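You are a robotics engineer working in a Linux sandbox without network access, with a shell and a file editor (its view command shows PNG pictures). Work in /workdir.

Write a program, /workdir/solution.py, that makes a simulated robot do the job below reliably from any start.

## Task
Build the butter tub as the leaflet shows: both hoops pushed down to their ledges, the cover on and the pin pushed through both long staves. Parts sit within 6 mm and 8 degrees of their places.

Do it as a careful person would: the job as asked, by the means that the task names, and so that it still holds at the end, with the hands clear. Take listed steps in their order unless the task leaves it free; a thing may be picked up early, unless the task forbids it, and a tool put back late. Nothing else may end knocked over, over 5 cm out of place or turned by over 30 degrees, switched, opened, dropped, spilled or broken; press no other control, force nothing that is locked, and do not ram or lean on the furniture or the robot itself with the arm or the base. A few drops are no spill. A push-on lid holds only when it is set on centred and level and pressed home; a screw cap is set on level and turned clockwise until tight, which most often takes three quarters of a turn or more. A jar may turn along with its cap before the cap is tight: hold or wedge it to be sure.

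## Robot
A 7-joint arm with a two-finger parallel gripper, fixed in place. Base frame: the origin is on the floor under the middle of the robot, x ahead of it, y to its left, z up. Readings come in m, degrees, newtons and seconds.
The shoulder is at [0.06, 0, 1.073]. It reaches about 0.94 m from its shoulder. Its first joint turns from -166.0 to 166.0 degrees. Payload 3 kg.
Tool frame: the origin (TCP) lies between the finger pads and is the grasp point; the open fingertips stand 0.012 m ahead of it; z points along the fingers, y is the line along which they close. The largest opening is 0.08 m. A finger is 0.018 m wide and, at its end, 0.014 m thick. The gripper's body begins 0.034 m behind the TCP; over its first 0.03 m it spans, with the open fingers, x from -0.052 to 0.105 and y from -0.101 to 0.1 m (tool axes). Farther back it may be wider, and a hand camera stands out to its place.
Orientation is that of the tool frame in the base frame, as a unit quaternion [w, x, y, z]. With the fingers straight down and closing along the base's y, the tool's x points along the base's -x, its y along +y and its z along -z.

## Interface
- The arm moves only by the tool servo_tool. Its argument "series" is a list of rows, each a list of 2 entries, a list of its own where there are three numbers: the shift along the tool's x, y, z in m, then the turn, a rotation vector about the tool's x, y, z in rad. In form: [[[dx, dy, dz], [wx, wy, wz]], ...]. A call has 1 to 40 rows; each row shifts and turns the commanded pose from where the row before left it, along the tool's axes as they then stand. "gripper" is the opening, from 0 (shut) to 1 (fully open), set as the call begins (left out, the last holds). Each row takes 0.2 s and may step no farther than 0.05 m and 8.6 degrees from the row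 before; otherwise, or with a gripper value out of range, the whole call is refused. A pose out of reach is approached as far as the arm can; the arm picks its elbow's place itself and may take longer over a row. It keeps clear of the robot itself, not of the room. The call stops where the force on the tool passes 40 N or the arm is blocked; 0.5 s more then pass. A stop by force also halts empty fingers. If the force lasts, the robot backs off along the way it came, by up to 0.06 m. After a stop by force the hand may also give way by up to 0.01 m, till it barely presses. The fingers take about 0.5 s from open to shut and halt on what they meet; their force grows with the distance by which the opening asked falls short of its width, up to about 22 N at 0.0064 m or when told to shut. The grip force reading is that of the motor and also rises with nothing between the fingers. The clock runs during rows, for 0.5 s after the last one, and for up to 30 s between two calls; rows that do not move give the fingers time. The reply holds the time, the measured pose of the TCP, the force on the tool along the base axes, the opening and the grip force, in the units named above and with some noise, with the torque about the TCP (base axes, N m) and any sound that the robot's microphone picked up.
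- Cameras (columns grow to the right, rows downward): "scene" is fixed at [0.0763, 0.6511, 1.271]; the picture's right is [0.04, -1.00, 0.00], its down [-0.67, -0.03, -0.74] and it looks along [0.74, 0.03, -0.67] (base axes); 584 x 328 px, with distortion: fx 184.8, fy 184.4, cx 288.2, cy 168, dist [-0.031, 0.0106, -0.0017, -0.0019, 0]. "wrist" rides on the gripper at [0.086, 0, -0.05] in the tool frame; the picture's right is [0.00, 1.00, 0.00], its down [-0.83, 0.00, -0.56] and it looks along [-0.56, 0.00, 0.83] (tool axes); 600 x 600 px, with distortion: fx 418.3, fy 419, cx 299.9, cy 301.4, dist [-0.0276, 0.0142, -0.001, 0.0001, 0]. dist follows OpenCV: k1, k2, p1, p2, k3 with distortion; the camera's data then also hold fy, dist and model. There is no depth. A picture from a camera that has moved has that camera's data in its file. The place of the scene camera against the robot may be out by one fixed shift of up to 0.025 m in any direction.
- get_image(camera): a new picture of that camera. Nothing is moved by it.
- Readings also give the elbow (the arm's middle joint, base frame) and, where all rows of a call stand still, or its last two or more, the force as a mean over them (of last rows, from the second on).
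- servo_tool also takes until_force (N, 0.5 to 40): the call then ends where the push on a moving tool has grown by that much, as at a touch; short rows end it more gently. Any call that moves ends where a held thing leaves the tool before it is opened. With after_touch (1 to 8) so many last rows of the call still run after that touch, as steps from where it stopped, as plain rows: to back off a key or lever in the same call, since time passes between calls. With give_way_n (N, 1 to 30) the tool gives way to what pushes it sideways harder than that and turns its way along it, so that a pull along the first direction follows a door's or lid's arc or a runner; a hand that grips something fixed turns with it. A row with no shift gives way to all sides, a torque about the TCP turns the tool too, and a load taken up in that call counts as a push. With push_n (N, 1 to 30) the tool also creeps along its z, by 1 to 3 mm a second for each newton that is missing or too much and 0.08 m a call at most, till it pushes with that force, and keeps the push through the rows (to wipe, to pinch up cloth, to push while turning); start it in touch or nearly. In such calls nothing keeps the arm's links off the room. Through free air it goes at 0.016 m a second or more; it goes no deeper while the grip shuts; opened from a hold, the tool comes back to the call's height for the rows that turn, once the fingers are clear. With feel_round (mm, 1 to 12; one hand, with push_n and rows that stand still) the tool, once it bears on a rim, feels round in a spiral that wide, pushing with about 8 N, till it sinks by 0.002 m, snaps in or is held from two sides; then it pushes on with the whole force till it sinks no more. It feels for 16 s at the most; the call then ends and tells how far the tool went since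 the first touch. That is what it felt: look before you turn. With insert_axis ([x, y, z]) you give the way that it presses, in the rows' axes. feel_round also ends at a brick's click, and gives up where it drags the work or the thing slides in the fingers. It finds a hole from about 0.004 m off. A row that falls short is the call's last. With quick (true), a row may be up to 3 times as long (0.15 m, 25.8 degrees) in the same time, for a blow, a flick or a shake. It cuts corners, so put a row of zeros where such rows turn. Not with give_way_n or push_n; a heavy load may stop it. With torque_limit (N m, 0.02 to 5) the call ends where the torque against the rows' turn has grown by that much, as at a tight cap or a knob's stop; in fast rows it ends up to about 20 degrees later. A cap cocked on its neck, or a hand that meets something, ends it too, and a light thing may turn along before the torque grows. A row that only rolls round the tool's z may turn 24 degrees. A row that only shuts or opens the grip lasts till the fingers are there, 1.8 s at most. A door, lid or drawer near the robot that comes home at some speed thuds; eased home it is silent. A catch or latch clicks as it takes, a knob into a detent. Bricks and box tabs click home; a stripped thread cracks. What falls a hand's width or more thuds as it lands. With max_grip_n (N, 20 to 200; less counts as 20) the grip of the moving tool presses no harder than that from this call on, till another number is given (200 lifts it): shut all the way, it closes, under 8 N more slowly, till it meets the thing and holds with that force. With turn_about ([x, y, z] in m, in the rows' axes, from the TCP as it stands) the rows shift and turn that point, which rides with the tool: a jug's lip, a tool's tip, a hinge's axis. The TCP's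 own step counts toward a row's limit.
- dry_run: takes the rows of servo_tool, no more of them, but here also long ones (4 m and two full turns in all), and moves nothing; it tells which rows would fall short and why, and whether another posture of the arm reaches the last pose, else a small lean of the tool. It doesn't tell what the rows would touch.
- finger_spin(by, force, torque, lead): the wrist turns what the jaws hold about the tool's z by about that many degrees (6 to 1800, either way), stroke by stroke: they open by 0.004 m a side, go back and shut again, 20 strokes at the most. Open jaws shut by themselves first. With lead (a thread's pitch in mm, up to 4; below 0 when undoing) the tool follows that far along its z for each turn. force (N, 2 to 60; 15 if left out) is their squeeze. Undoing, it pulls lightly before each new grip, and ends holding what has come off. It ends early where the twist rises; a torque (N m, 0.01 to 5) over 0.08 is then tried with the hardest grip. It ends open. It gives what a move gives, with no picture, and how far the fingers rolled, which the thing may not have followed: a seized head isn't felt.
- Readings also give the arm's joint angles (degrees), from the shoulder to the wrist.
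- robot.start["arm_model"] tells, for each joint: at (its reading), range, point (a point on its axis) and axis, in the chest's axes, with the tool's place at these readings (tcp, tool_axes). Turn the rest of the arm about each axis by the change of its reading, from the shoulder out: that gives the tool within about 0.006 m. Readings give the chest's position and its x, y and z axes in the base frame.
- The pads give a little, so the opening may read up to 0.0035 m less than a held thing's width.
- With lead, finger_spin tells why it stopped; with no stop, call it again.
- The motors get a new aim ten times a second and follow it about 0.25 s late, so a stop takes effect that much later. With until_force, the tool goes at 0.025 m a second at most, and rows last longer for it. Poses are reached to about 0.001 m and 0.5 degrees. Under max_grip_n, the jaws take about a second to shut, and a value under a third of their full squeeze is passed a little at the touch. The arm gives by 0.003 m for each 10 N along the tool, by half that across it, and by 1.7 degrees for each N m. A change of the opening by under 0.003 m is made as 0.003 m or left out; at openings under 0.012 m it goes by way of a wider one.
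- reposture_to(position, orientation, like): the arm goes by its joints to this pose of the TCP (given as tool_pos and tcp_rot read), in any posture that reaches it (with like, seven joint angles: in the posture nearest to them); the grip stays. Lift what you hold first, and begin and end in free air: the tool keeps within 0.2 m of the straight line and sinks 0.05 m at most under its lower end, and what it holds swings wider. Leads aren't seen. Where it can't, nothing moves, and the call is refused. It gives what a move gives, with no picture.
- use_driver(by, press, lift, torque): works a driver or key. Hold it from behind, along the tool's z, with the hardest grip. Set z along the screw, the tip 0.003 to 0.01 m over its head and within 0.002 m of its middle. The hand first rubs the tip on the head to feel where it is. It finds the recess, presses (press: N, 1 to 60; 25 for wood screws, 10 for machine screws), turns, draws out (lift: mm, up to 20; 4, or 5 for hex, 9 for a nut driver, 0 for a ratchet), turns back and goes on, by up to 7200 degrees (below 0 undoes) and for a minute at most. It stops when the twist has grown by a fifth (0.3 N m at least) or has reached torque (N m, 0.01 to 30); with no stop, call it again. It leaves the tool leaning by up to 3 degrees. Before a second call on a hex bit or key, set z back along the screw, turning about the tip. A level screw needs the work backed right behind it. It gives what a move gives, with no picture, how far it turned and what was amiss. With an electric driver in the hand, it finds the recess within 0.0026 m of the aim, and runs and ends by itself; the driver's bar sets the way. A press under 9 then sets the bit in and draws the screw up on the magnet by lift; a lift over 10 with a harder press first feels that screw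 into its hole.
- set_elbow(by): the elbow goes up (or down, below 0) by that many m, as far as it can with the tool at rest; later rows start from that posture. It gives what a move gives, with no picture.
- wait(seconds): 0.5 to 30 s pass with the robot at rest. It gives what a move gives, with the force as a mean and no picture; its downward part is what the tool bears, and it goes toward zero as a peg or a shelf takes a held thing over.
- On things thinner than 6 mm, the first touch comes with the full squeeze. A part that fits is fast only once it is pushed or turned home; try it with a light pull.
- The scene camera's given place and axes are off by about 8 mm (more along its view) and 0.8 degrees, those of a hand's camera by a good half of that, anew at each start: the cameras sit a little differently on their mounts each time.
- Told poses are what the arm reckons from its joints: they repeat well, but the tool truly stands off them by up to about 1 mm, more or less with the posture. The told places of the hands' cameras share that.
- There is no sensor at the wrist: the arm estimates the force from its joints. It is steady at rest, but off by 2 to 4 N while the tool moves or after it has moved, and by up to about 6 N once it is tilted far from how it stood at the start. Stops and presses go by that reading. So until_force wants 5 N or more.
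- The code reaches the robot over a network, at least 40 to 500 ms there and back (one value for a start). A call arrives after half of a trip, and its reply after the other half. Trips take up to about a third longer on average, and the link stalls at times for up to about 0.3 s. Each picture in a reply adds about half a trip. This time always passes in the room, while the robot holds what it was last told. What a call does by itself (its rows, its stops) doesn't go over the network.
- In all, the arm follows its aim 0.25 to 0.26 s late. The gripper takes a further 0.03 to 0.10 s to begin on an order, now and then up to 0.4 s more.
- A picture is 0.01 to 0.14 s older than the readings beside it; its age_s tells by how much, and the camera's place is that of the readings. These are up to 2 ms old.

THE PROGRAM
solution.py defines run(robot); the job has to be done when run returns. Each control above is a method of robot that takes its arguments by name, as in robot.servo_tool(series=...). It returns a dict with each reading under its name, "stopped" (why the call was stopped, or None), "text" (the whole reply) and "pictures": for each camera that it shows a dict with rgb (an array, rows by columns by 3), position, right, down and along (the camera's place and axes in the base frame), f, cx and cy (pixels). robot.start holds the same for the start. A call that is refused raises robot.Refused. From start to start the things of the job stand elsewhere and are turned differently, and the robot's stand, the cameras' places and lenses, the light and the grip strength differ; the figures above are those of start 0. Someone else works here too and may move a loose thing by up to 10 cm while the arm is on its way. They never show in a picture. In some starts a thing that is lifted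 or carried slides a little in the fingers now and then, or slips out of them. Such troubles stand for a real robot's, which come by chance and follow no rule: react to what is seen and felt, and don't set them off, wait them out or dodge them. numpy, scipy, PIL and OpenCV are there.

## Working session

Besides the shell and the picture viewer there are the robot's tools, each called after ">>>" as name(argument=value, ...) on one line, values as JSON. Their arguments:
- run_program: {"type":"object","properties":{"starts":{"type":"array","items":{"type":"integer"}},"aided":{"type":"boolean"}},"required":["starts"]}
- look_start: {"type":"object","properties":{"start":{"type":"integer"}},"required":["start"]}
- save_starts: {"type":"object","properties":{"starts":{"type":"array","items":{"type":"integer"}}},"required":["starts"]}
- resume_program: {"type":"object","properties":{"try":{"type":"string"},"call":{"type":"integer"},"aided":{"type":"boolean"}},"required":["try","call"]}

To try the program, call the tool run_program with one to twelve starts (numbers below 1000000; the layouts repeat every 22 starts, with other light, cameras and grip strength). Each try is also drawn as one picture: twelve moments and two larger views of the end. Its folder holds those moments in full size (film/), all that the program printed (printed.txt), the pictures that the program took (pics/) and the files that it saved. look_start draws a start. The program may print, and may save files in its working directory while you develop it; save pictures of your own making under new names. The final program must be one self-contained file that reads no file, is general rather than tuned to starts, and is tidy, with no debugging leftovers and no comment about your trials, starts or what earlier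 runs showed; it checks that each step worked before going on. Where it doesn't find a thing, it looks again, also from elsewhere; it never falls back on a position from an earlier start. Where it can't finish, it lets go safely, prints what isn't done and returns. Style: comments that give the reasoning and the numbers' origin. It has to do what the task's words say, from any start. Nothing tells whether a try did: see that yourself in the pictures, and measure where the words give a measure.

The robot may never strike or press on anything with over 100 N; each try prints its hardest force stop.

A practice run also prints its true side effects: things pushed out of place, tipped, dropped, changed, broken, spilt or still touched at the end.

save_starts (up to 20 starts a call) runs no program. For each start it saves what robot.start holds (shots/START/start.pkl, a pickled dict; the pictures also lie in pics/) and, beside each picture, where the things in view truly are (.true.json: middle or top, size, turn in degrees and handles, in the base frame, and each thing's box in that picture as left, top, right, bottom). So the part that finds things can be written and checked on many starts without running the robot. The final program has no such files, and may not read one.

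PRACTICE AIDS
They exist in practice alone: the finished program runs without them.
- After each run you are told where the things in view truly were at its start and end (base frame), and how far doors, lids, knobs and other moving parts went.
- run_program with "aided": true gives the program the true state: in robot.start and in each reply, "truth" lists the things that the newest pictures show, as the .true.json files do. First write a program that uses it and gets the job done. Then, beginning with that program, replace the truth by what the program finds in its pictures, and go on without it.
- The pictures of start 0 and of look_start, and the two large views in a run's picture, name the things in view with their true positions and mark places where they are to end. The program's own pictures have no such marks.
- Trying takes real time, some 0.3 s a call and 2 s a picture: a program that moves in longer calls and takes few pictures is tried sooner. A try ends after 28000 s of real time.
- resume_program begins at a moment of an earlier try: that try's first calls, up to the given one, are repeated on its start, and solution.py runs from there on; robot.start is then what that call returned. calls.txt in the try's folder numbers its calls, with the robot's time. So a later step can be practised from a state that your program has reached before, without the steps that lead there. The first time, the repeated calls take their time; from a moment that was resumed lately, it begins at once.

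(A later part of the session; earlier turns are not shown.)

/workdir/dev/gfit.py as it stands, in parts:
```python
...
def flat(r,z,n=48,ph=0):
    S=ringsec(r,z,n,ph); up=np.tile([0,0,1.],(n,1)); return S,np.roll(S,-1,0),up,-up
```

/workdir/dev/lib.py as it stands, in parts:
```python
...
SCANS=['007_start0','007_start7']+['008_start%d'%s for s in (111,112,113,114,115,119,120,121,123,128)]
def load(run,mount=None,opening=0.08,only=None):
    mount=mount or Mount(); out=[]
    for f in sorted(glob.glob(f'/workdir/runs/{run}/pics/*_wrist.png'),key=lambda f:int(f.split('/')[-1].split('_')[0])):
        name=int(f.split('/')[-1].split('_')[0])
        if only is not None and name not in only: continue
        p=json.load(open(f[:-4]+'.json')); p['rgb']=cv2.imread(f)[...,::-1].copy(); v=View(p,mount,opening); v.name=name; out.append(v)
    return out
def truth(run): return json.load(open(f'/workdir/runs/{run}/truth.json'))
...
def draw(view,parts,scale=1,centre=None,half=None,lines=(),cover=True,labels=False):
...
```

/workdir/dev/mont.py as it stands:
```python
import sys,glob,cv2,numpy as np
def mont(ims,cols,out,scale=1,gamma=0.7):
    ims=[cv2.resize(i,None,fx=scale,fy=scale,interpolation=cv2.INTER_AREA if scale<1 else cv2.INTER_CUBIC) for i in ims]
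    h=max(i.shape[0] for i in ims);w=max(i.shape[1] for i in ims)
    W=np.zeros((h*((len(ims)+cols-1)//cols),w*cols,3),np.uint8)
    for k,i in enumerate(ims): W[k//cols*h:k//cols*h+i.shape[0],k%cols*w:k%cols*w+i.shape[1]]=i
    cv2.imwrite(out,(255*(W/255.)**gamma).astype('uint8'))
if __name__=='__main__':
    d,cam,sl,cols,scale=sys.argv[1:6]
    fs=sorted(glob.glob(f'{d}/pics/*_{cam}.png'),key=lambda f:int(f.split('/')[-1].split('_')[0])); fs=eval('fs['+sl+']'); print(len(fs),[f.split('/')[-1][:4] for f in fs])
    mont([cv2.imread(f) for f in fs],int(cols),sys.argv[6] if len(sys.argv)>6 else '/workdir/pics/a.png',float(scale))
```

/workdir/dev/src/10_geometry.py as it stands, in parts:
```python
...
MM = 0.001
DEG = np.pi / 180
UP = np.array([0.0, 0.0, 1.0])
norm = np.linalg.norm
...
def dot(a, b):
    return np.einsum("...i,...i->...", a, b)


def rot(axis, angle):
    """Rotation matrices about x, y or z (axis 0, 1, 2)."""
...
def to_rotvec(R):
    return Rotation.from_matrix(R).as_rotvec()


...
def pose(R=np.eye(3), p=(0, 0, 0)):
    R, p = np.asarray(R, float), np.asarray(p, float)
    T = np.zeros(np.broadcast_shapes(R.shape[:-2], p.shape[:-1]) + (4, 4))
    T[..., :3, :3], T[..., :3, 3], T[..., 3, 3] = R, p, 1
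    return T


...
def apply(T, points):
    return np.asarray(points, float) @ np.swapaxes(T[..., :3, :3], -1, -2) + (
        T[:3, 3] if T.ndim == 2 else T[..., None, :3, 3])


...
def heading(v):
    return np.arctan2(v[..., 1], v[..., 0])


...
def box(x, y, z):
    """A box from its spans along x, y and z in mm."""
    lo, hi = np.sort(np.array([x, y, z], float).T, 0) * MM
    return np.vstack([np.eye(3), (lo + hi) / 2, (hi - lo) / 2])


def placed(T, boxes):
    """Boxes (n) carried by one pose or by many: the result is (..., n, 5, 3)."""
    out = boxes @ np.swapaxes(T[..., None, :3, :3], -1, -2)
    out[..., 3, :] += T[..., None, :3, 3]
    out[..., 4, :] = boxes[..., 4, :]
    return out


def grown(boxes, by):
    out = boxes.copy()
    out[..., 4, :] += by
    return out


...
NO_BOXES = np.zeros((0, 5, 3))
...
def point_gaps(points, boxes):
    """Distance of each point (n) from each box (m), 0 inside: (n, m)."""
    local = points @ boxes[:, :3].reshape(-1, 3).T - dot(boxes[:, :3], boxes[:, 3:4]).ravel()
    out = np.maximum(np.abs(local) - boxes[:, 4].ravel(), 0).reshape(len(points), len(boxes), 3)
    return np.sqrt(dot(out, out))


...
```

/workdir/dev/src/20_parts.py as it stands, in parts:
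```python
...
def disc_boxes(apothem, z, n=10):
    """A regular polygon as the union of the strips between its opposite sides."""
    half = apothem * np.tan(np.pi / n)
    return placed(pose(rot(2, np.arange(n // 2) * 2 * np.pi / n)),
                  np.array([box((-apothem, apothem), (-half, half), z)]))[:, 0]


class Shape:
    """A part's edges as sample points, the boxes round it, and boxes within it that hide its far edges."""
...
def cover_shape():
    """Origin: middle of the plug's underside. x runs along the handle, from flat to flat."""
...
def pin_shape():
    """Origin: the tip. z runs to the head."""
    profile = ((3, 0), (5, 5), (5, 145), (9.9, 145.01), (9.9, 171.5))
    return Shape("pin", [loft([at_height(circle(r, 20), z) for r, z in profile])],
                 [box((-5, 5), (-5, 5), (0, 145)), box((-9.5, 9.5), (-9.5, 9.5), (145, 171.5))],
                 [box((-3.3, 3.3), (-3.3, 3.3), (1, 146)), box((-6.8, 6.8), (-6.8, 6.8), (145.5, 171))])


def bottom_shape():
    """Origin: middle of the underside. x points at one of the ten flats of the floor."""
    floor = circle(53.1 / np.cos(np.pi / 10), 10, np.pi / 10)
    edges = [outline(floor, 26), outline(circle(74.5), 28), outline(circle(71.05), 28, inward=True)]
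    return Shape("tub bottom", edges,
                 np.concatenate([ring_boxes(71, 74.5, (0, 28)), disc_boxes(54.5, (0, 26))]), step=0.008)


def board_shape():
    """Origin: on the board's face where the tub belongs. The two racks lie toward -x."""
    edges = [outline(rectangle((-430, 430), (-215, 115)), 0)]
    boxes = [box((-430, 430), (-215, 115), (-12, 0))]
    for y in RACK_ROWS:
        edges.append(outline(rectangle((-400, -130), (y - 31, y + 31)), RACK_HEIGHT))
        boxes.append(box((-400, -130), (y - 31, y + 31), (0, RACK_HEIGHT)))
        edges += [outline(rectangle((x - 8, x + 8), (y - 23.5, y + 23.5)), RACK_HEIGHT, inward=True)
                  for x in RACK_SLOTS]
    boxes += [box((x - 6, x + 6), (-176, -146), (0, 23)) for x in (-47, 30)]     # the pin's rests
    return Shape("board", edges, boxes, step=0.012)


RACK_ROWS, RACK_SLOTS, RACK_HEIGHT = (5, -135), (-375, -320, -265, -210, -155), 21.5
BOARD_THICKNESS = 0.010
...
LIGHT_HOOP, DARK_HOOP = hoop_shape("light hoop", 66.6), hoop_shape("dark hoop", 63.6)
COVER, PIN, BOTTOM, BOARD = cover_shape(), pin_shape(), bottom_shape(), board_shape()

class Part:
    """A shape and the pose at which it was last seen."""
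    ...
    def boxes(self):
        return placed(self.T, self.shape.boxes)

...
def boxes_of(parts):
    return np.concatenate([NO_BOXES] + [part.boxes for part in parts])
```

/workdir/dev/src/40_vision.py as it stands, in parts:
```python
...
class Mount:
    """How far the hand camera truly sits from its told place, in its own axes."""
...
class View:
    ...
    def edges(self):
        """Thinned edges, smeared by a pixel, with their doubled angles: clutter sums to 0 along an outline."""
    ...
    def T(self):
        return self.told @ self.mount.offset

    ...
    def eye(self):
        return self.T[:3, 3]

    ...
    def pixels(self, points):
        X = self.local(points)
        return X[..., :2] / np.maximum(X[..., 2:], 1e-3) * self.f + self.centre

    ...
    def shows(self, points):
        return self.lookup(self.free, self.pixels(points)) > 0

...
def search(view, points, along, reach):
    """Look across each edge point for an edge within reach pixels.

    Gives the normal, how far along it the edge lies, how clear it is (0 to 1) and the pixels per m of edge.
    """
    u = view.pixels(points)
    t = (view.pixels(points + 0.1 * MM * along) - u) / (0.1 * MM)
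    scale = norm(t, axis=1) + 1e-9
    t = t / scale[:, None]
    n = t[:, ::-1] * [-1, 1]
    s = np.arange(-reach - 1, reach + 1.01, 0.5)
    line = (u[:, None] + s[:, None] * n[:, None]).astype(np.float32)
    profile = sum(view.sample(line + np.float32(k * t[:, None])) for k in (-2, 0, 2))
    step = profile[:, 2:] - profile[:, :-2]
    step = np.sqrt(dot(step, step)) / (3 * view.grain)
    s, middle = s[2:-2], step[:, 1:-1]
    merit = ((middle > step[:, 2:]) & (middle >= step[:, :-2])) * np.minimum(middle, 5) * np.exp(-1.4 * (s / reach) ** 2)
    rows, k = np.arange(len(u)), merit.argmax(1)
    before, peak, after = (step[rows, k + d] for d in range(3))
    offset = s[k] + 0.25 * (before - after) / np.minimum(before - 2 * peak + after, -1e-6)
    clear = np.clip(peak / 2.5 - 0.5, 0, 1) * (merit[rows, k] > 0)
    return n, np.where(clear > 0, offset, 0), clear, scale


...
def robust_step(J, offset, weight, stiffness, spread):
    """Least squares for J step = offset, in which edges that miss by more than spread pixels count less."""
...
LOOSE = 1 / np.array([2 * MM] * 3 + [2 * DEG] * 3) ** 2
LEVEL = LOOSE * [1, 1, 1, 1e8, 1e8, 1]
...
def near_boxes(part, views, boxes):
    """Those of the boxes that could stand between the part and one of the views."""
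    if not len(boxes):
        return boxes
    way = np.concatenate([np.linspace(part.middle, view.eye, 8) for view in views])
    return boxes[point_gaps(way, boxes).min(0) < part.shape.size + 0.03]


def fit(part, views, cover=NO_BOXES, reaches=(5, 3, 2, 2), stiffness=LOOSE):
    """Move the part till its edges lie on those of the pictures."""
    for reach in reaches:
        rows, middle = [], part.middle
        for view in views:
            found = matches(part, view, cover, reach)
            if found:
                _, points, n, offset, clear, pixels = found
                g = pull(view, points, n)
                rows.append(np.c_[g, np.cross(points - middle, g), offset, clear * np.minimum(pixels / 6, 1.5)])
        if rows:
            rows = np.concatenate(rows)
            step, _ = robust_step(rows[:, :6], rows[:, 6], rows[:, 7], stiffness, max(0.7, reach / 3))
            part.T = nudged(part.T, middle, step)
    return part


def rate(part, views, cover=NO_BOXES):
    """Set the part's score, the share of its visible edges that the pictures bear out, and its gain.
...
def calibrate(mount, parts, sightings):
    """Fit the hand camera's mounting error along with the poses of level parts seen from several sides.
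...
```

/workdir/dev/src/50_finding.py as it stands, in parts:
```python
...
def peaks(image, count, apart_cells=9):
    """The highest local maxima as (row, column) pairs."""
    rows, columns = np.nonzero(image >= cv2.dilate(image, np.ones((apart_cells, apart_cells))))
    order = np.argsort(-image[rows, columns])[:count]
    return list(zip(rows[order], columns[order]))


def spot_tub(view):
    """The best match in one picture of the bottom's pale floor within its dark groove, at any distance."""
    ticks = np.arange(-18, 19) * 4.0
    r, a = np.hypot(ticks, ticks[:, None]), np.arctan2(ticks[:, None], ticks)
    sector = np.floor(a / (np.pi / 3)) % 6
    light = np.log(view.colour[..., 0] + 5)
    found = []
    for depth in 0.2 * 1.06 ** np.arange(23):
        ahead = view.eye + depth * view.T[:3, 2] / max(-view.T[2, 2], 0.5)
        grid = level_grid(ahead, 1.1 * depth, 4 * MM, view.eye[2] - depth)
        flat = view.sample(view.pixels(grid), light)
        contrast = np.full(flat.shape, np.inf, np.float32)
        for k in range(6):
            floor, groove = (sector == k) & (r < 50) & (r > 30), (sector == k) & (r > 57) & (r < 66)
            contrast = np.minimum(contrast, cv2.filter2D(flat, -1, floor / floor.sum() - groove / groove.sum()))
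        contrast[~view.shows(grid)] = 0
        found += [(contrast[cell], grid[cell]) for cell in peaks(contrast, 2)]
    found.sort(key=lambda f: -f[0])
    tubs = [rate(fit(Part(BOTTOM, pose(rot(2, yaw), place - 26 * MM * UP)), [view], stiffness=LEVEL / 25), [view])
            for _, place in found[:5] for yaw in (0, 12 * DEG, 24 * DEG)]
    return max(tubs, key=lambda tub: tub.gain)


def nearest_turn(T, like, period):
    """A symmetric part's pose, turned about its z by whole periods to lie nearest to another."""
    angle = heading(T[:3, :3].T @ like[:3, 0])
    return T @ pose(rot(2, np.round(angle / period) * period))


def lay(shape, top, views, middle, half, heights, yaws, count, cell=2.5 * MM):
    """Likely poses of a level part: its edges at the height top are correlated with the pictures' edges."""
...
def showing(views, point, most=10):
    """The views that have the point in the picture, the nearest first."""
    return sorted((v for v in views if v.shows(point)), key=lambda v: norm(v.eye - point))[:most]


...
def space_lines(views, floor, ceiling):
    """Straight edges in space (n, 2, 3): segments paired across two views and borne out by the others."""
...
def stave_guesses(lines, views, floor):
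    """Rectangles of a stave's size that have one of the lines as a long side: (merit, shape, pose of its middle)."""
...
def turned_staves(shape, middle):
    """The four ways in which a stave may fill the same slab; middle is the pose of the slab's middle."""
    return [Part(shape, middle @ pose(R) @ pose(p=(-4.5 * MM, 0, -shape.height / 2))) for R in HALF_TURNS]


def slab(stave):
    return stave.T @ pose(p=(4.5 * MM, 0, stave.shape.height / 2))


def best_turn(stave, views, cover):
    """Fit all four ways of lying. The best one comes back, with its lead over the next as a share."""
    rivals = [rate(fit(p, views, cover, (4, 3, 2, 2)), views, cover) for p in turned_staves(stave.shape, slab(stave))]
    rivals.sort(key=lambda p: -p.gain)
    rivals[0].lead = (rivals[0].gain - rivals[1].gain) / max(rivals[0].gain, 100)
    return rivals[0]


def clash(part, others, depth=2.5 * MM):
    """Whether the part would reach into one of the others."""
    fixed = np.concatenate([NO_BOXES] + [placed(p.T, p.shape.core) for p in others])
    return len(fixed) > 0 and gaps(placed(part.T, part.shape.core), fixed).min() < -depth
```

View /workdir/pics/a.png

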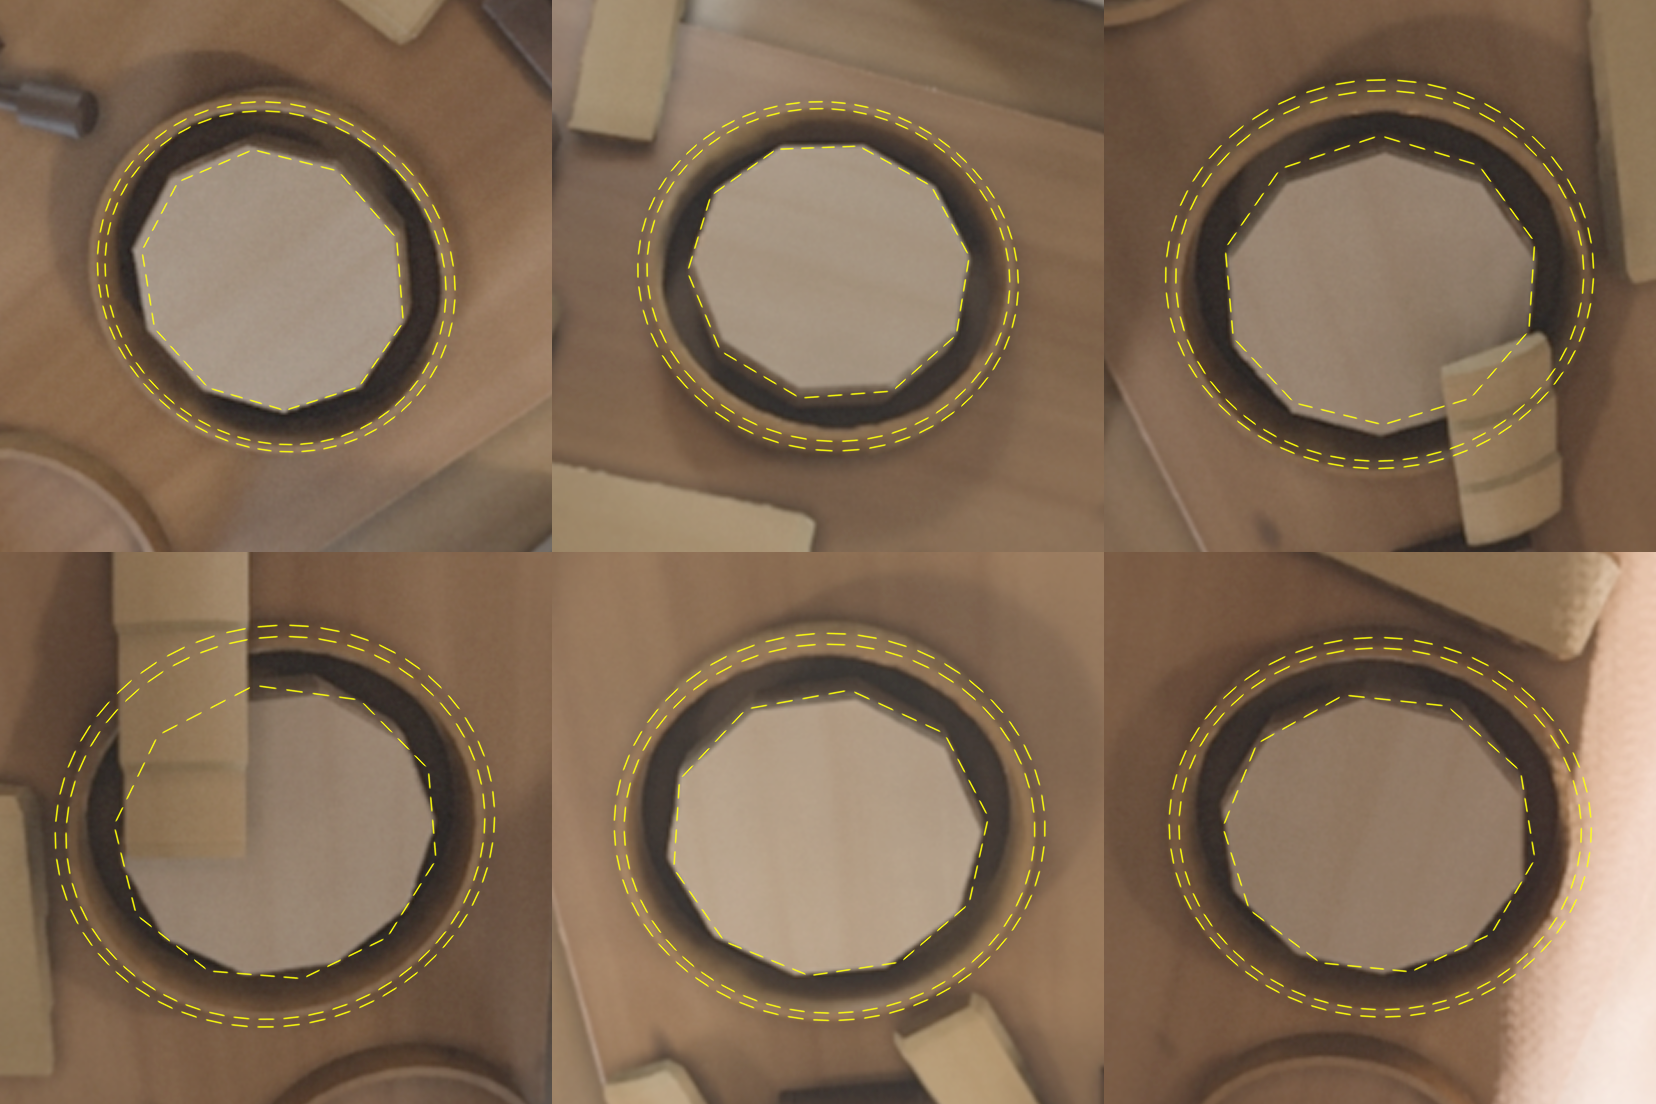

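```bash
cd /workdir; python3 - <<'E'
s=open('/workdir/dev/src/40_vision.py').read()
s=s.replace("* np.minimum(middle, 5) * np.exp(-1.4 * (s / reach) ** 2)","* np.log1p(middle ** 2 / 4) * np.exp(-1.4 * (s / reach) ** 2)")
s=s.replace('''        rows = np.concatenate(rows)
        step, _ = robust_step(rows[:, :-2], rows[:, -2], rows[:, -1], np.r_[np.tile(LEVEL, len(parts)), LOOSE] / 25, spread)
''','''        # The mount is off by about 4 mm and 0.5 degrees: that weighs as a quarter pixel at a dozen points.
        prior = np.zeros((6, 6 * len(parts) + 8))
        scale = 0.25 / np.repeat([4 * MM, 0.5 * DEG], 3)
        error = np.r_[mount.offset[:3, 3], to_rotvec(mount.offset[:3, :3])]
        prior[:, -8:] = np.c_[np.diag(scale), -scale * error, np.full(6, 12)]
        rows = np.concatenate(rows + [prior])
        step, _ = robust_step(rows[:, :-2], rows[:, -2], rows[:, -1], np.r_[np.tile(LEVEL, len(parts)), LOOSE] / 100, spread)
''')
open('/workdir/dev/src/40_vision.py','w').write(s)
s=open('/workdir/dev/src/20_parts.py').read()
s=s.replace('''def bottom_shape():
    """Origin: middle of the underside. x points at one of the ten flats of the floor."""
''','''def bottom_shape(rim):
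    """Origin: middle of the underside. x points at one of the ten flats of the floor."""
''').replace('''    return Shape("tub bottom", edges,''','''    return Shape("tub bottom", edges if rim else edges[:1],''').replace("COVER, PIN, BOTTOM, BOARD = cover_shape(), pin_shape(), bottom_shape(), board_shape()","BOTTOM, FLOOR = bottom_shape(rim=True), bottom_shape(rim=False)\nCOVER, PIN, BOARD = cover_shape(), pin_shape(), board_shape()")
open('/workdir/dev/src/20_parts.py','w').write(s)
s=open('/workdir/dev/src/50_finding.py').read()
a=s.index("        contrast = np.full(flat.shape"); b=s.index("def nearest_turn")
s=s[:a]+'''        steps = []
        for k in range(6):
            floor, groove = (sector == k) & (r < 50) & (r > 30), (sector == k) & (r > 57) & (r < 65)
            steps.append(cv2.filter2D(flat, -1, floor / floor.sum() - groove / groove.sum()))
        # The weakest sector is left out: a stave may hide it.
        contrast = np.sort(steps, 0)[1:4].mean(0) * view.shows(grid)
        found += [(contrast[cell], grid[cell]) for cell in peaks(contrast, 2)]
    found.sort(key=lambda f: -f[0])
    floors = [rate(fit(Part(FLOOR, pose(rot(2, yaw), place - 26 * MM * UP)), [view], reaches=(10, 8, 5, 3, 2),
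                       stiffness=LEVEL / 25), [view]) for _, place in found[:5] for yaw in (0, 12 * DEG, 24 * DEG)]
    best = max(floors, key=lambda floor: floor.gain)
    tub = fit(Part(BOTTOM, best.T), [view], reaches=(2, 2), stiffness=LEVEL / 25)
    tub.score = best.score
    return tub


'''+s[b:]
open('/workdir/dev/src/50_finding.py','w').write(s)
E
cd dev; cat > cal.py <<'E'
from lib import *
for r in SCANS:
    m=Mount(); V=load(r,m); T=truth(r); tb=[x for x in T if x['name']=='tub bottom'][0]
    ks=[k for k,v in enumerate(V[:8]) if norm(v.pixels(np.array(tb['centre']))-v.centre)<15 and v.eye[2]<1.16 and k>0]
    C=[V[k] for k in ks]; own=[spot_tub(v) for v in C]; print(r,ks,[round(float(o.score),2) for o in own],'first',round(spot_tub(V[0]).score,2),V[0].shows(np.array(tb['centre'])))
    tub=Part(BOTTOM,own[0].T)
    for o in own: o.T=nearest_turn(o.T,tub.T,36*DEG)
    calibrate(m,[tub],[(0,v,o) for v,o in zip(C,own)]); rate(tub,C)
    print('   cal',round(tub.score,2),(tub.middle-tb['centre'])*1e3,m.offset[:3,3]*1e3,to_rotvec(m.offset[:3,:3])/DEG)
    t=time.time(); B=lay(BOARD,RACK_HEIGHT*MM,C,tub.middle,0.45,[tub.T[2,3]],heading(tub.T[:3,0])+np.arange(10)*36*DEG,3)
    B=[rate(fit(b,C,stiffness=LEVEL),C) for b in B]; b=max(B,key=lambda b:b.gain); print('   board',[round(float(x.score),2) for x in B],heading(b.T[:3,0])/DEG,(b.T[:3,3]-tub.T[:3,3])*1e3,round(time.time()-t,1))
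    A=V[ks[0]:ks[-1]+15]
    for it in range(2):
        calibrate(m,[tub,b],[(k,v,fit(Part(p.shape,p.T),[v],reaches=(4,2))) for k,p in enumerate((tub,b)) for v in A]); rate(tub,C); rate(b,A)
    print('   cal',round(tub.score,2),round(b.score,2),(tub.middle-tb['centre'])*1e3,m.offset[:3,3]*1e3,to_rotvec(m.offset[:3,:3])/DEG,(b.T[:3,3]-tub.T[:3,3])*1e3)
    pickle.dump((m.offset,tub.T,b.T,ks[0]),open(f'/workdir/runs/{r}/cal.pkl','wb'))
E
python3 cal.py
```

```text
007_start0 [1, 2, 3, 4] [0.81, 0.78, 0.83, 0.84] first 0.73 True
   cal 0.68 [-0.2728 -0.1797 -0.0297] [0.5031 1.345  3.7122] [-0.1466 -0.109   0.2968]
   board [0.47, 0.22, 0.24] -45.31139836699901 [-0.2679  0.6098 -2.1427] 0.4
   cal 0.66 0.45 [-0.4394 -0.2732  0.326 ] [-0.8026  1.05    3.0879] [-0.1929  0.1034  0.0283] [ 0.479  -0.167  -1.4185]
007_start7 [3, 4, 5, 6] [0.84, 0.84, 0.82, 0.9] first 0.43 False
   cal 0.65 [-0.3278  1.5516 -2.0575] [ 9.5656 -1.1336 -8.8108] [ 0.269  -0.7422  0.4613]
   board [0.4, 0.32, 0.22] -46.712291243518145 [-0.7435 -0.0015 -1.2187] 0.4
   cal 0.62 0.24 [-0.3872  1.687  -1.7082] [ 8.0404 -1.7173 -9.3153] [ 0.1593 -0.472  -0.0685] [-0.6607  0.3756 -1.101 ]
008_start111 [1, 2, 3] [0.8, 0.83, 0.89] first 0.37 False
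   cal 0.67 [ 1.6243  1.403  -0.4441] [-3.9216  2.7001 -6.5233] [-0.0181  0.2995  0.1476]
   board [0.65, 0.54, 0.37] -44.62332265347636 [ 0.0926  0.3435 -1.8548] 0.4
   cal 0.64 0.63 [ 1.7423  1.1837 -0.4521] [-4.9801  3.8066 -6.626 ] [0.1409 0.422  0.511 ] [ 0.2328 -0.1448 -1.0702]
008_start112 [1, 2, 3] [0.82, 0.83, 0.89] first 0.85 True
   cal 0.75 [-1.3045 -0.2476 -0.8603] [ 3.7222  2.599  -3.4619] [-0.026   0.4786  0.016 ]
   board [0.59, 0.49, 0.26] -45.228837476890035 [-0.0513  0.317  -2.4669] 0.3
   cal 0.72 0.57 [-1.3099 -0.1941  0.0191] [ 2.258   4.024  -4.7196] [ 0.1593  0.7351 -0.2588] [ 0.0804 -0.0673 -1.069 ]
008_start113 [1, 2, 3, 4] [0.84, 0.79, 0.82, 0.86] first 0.81 True
   cal 0.75 [-0.1178  1.7627 -0.7894] [ 6.5443  5.7569 -6.7347] [-0.2691 -0.098   0.273 ]
   board [0.52, 0.26, 0.24] -45.40428445720169 [-0.5584  0.414  -1.429 ] 0.4
   cal 0.73 0.56 [-0.1369  1.79   -0.4866] [ 4.7851  5.1037 -6.9622] [-0.3793  0.2008 -0.1275] [-0.0202 -0.1415 -0.9163]
008_start114 [1, 2, 3] [0.83, 0.87, 0.87] first 0.42 False
   cal 0.71 [1.4227 1.0998 0.6344] [-6.9522  0.4268 -3.8534] [ 0.2897 -0.2009 -0.0875]
   board [0.62, 0.31, 0.5] -44.84049184421588 [-0.5631  0.9555 -1.8454] 0.4
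   cal 0.68 0.58 [1.2866 1.1277 0.068 ] [-5.8992  0.9361 -3.9495] [ 0.4033 -0.3539  0.0384] [-0.198   0.1583 -0.7182]
008_start115 [3, 4, 5, 6] [0.78, 0.85, 0.85, 0.88] first 0.83 True
   cal 0.64 [-1.8396  1.2068  0.0505] [ 4.9637 -2.5148 -4.3869] [ 0.085  -0.203   0.3246]
   board [0.45, 0.24, 0.39] -45.50088203597162 [-0.2003  0.213  -1.7555] 0.4
   cal 0.61 0.51 [-1.9358  1.0459  0.7019] [ 2.793  -1.5814 -5.2685] [ 0.2355  0.1361 -0.1712] [-0.0652  0.0032 -1.2105]
008_start119 [3, 4, 5] [0.8, 0.8, 0.89] first 0.83 True
   cal 0.65 [ 0.9681 -1.187   0.2601] [-5.7691  3.0672 11.0827] [-0.5507 -0.0053 -0.2327]
   board [0.25, 0.22, 0.2] 135.9121392586722 [-373.3509  376.0164    0.1779] 0.4
   cal 0.65 0.25 [ 0.7192 -1.2134  0.0742] [-2.9436  2.3063 11.1905] [-0.6247 -0.4764  0.7474] [-368.2235  380.6663    0.0943]
008_start120 [1, 2, 3] [0.69, 0.73, 0.81] first 0.68 True
   cal 0.62 [ 0.3072  0.6792 -0.3544] [ 0.2607 -0.6801  3.8265] [-0.0244 -0.1796 -0.1469]
   board [0.56, 0.25, 0.23] -44.98450669955379 [-0.3514  0.4071 -2.4876] 0.4
   cal 0.61 0.57 [0.2584 0.5439 0.0953] [-0.6417  0.3909  2.9597] [ 0.147  -0.0267 -0.1106] [-0.1717 -0.0601 -1.0235]
008_start121 [3, 4, 5] [0.81, 0.81, 0.87] first 0.41 True
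   cal 0.7 [-1.9117 -0.1168 -0.1357] [-2.0361 -0.3181  4.992 ] [-0.2056 -0.2195  0.006 ]
   board [0.55, 0.3, 0.47] -45.16755398709888 [-0.9205  0.5642 -1.664 ] 0.4
   cal 0.61 0.49 [-1.6515 -0.0139  1.6569] [-1.9463  0.8298  3.7896] [-0.1333 -0.1901 -0.1061] [ 0.4303 -0.3253 -1.3999]
008_start123 [1, 2, 3] [0.74, 0.64, 0.74] first 0.27 False
   cal 0.66 [-0.4293  0.69   -0.9472] [ 2.6007  0.9179 -2.6196] [-0.0364  0.6838 -0.2839]
   board [0.49, 0.24, 0.25] -134.37213268198116 [ 0.9653  1.1438 -1.7674] 0.4
   cal 0.58 0.5 [-0.374   0.726   0.8044] [ 5.4295  1.6983 -4.216 ] [-0.0003  0.2415  0.3725] [-0.0697 -0.2517 -1.4059]
008_start128 [1, 2, 3, 4] [0.85, 0.81, 0.82, 0.86] first 0.82 True
   cal 0.72 [-0.1098  0.7809 -0.119 ] [  4.3973  -1.5157 -11.6168] [-0.1631  0.0696  0.2522]
   board [0.57, 0.38, 0.46] -45.0328378178566 [-0.3879  0.4028 -1.3497] 0.4
   cal 0.69 0.58 [-0.2297  0.762   0.3212] [  3.7116  -1.2394 -12.3577] [-0.0949  0.1934  0.2413] [-0.1314 -0.0948 -0.5957]
```

```bash
cd /workdir; sed -i 's/(-375, -320, -265, -210, -155), 21.5/(-375, -320, -265, -210, -155), 20.3/' dev/src/20_parts.py
cat >> dev/src/50_finding.py <<'E'


def find_board(tub, views):
    """The board lies under the tub, square with one of the floor's ten flats, unless the tub was moved."""
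    turns = np.arange(10) * 36 * DEG
    for guess in (lambda: [Part(BOARD, tub.T @ pose(rot(2, turn))) for turn in turns],
                  lambda: lay(BOARD, RACK_HEIGHT * MM, views, tub.middle, 0.5, [tub.T[2, 3]], np.arange(180) * 2 * DEG, 12)):
        boards = [rate(fit(board, views, reaches=(5, 4, 3, 2, 2), stiffness=LEVEL), views) for board in guess()]
        board = max(boards, key=lambda b: b.gain)
        if board.score > 0.35:
            return board
    return None


def unexplained(lines, parts, within=3 * MM):
    """Which lines do not run along or within one of the parts."""
    if not len(lines) or not parts:
        return np.ones(len(lines), bool)
    points = lines[:, :1] + np.linspace(0.1, 0.9, 5)[:, None] * (lines[:, 1:] - lines[:, :1])
    return (point_gaps(points.reshape(-1, 3), boxes_of(parts)).min(1).reshape(-1, 5) > within).mean(1) > 0.3


def find_staves(lines, views, known, floor):
    """Staves along the lines that the known parts leave unexplained; those found first may hide the later ones."""
    staves = []
    long_enough = (norm(lines[:, 1] - lines[:, 0], axis=1) > 0.025) & (lines[..., 2].max(1) > floor + 3 * MM)
    for attempt in range(2):
        rest = lines[long_enough & unexplained(lines, known + staves, 2 * MM)]
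        if not len(rest):
            break
        tried, rivals = [], []
        for merit, shape, middle in stave_guesses(rest, views, floor):
            if merit < 0.9 or len(tried) >= 45:
                break
            guess = turned_staves(shape, middle)[0]
            if clash(guess, known + staves) or any(same_slab(guess, p, 5 * MM, 12 * DEG) for p in tried):
                continue
            tried.append(Part(shape, guess.T))
            near = showing(views, guess.middle, 7)
            if len(near) < 2:
                continue
            cover = near_boxes(guess, near, solid(known + staves))
            rate(fit(guess, near, cover, (5, 3, 2)), near, cover)
            if guess.score > 0.3 and not any(same_slab(guess, p, 3 * MM, 6 * DEG) for p in rivals):
                rivals.append(best_turn(guess, near, cover))
        for stave in sorted(rivals, key=lambda p: -p.score):
            if stave.score > 0.45 and not clash(stave, known + staves, 0.5 * MM):
                staves.append(stave)
    return staves


def same_slab(a, b, distance, angle):
    A, B = slab(a), slab(b)
    return (a.shape is b.shape and norm(A[:3, 3] - B[:3, 3]) < distance
            and np.abs(dot(A[:3, :3].T, B[:3, :3].T)).min() > np.cos(angle))


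def solid(parts):
    """The boxes within the parts: what lies behind them is hidden for certain."""
    return np.concatenate([NO_BOXES] + [placed(p.T, p.shape.core) for p in parts])
E
python3 - <<'E'
s=open('/workdir/dev/src/50_finding.py').read()
s=s.replace('''    fixed = np.concatenate([NO_BOXES] + [placed(p.T, p.shape.core) for p in others])
''','''    fixed = solid(others)
''')
open('/workdir/dev/src/50_finding.py','w').write(s)
s=open('/workdir/dev/src/20_parts.py').read()
s=s.replace('''    return Shape("board", edges, boxes, step=0.012)''','''    # Between its slots a rack is solid.
    ends = np.r_[-400, np.add.outer(RACK_SLOTS, (-8, 8)).ravel(), -130].reshape(-1, 2)
    core = [box(x, (y - 31, y + 31), (0, RACK_HEIGHT)) for x in ends for y in RACK_ROWS]
    return Shape("board", edges, boxes, grown(np.array(boxes[:1] + core), -MM), step=0.012)''')
s=s.replace('''disc_boxes(54.5, (0, 26))]), step=0.008)''','''disc_boxes(54.5, (0, 26))]),
                 disc_boxes(51, (0, 25)), step=0.008)''')
open('/workdir/dev/src/20_parts.py','w').write(s)
s=open('/workdir/dev/cal.py').read()
a=s.index("    t=time.time(); B=lay"); b=s.index("    A=V[ks[0]")
s=s[:a]+"    b=find_board(tub,C); print('   board',round(b.score,2),heading(b.T[:3,0])/DEG)\n"+s[b:]
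open('/workdir/dev/cal.py','w').write(s)
E
cd dev; cat >> lib.py <<'E'
def scan(r):
    off,tubT,bT,k=pickle.load(open(f'/workdir/runs/{r}/cal.pkl','rb')); m=Mount(); m.offset=off
    return load(r,m)[k:],Part(BOTTOM,tubT),Part(BOARD,bT)
def tcentre(p): return apply(p.T,(0.007,0,p.shape.height/2))
def compare(staves,T,verbose=True):
    T=[x for x in T if x['name'].endswith('stave')]; used=set(); out=[]
    for k,p in enumerate(staves):
        d=[norm(tcentre(p)-x['centre']) for x in T]; j=int(np.argmin(d)); x=T[j]
        tilt=np.degrees(np.arccos(p.T[2,2])); yaw=heading(p.T[:3,0])/DEG
        ok=d[j]<0.004 and x['name']==p.shape.name and abs(tilt-x['tilt'])<2.5
        if ok: used.add(j)
        out.append(f"{k}:{'ok' if ok else 'BAD'} {p.shape.name[0]} s{p.score:.2f} l{getattr(p,'lead',0):.2f} d{d[j]*1e3:.1f} t{tilt:.0f}/{x['tilt']}")
    if verbose: print('  ',' | '.join(out))
    miss=[x for j,x in enumerate(T) if j not in used]
    print('   missed',[(x['name'][0],x['centre'],x['tilt']) for x in miss])
E
cat > st.py <<'E'
from lib import *
for r in [SCANS[int(a)] for a in sys.argv[1:]] or SCANS:
    V,tub,b=scan(r); t=time.time(); floor=tub.T[2,3]-BOARD_THICKNESS
    W=V[:-8]
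    L,votes=space_lines(W,floor-0.004,floor+0.22); t1=time.time()-t
    S=find_staves(L,W,[tub,b],floor); print(r,len(L),len(S),round(t1,1),round(time.time()-t,1))
    compare(S,truth(r))
    pickle.dump([(p.shape.name,p.T) for p in S],open(f'/workdir/runs/{r}/staves.pkl','wb'))
    if len(sys.argv)==2: mont([draw(v,S+[b],1,labels=True) for v in W[4:10]],3,'/workdir/pics/a.png',1,0.7); mont([draw(v,[],1,lines=L) for v in W[4:10]],3,'/workdir/pics/b.png',1,0.7)
E
python3 cal.py | grep -A1 board | cut -c1-200; python3 st.py 2
```

```text
   board 0.43 -45.31706845634974
   cal 0.65 0.38 [-0.4466 -0.3068  0.4277] [-0.7685  1.0941  2.9124] [-0.1831  0.0963  0.0315] [ 0.3604 -0.1923 -0.5954]
--
   board 0.36 -46.71812353795011
   cal 0.63 0.22 [-0.388   1.6419 -1.5673] [ 8.3049 -1.3341 -9.6515] [ 0.213  -0.5204 -0.069 ] [-0.8632  0.3943 -0.4933]
--
   board 0.59 -44.62709040908725
   cal 0.63 0.57 [ 1.6995  1.1227 -0.3714] [-5.0009  4.3086 -6.9437] [0.2238 0.4264 0.5156] [ 0.1312 -0.1933 -0.1043]
--
   board 0.58 -45.208311445888256
   cal 0.7 0.5 [-1.3159 -0.2338  0.1354] [ 2.6587  3.6995 -4.9007] [ 0.117   0.6792 -0.2599] [-0.1197 -0.0554 -0.368 ]
--
   board 0.48 -45.426283840948386
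   cal 0.71 0.51 [-0.1234  1.7399 -0.2086] [ 4.5114  5.0167 -7.338 ] [-0.4     0.2382 -0.1115] [-0.1984 -0.2814  0.2422]
--
   board 0.56 -44.82183371190766
   cal 0.68 0.54 [1.2806 1.0722 0.1762] [-5.8593  0.7771 -4.1576] [ 0.3881 -0.3627  0.0442] [-0.3493 -0.0113  0.5054]
--
   board 0.44 -45.461330455642944
   cal 0.6 0.44 [-1.9591  1.0442  0.8249] [ 2.7879 -1.814  -5.4171] [ 0.2055  0.1391 -0.1658] [-0.2833  0.0569 -0.8204]
--
   board 0.49 -44.118670138570124
   cal 0.64 0.44 [ 0.7516 -1.2049  0.8693] [-2.9316  2.707  10.2139] [-0.5948 -0.4884  0.7307] [ 0.0538 -0.0115 -1.7817]
--
   board 0.55 -44.97922319818152
   cal 0.59 0.49 [0.2444 0.5171 0.3696] [-0.5678 -0.0734  2.7071] [ 0.0764 -0.0335 -0.1161] [-0.3299  0.0129 -0.3685]
--
   board 0.5 -45.151767624733054
   cal 0.59 0.44 [-1.5795  0.0226  1.8622] [-1.5755  0.8201  3.6366] [-0.154  -0.2401 -0.106 ] [ 0.3667 -0.1916 -0.7523]
--
   board 0.45 -134.36483000975338
   cal 0.56 0.43 [-0.3493  0.7217  1.1128] [ 5.7663  1.5841 -4.4955] [-0.0295  0.1901  0.3724] [-0.0034 -0.1653 -1.0121]
--
   board 0.51 -44.99804439214258
   cal 0.68 0.52 [-0.2597  0.7399  0.3991] [  3.5445  -1.4469 -12.4166] [-0.12    0.2134  0.2351] [-0.193  -0.2462  0.711 ]
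008_start111 650 5 1.0 8.5
   0:ok l s0.82 l0.50 d1.6 t92/92 | 1:ok s s0.63 l0.50 d1.7 t94/94 | 2:ok s s0.62 l0.47 d1.5 t94/94 | 3:ok l s0.58 l0.21 d1.7 t93/93 | 4:ok s s0.70 l0.95 d1.8 t80/80
   missed [('s', [0.089, 0.553, 0.775], 48), ('s', [0.056, 0.596, 0.784], 35), ('s', [0.012, 0.56, 0.794], 14), ('s', [-0.099, 0.668, 0.732], 95), ('s', [0.271, 0.613, 0.792], 0)]
```

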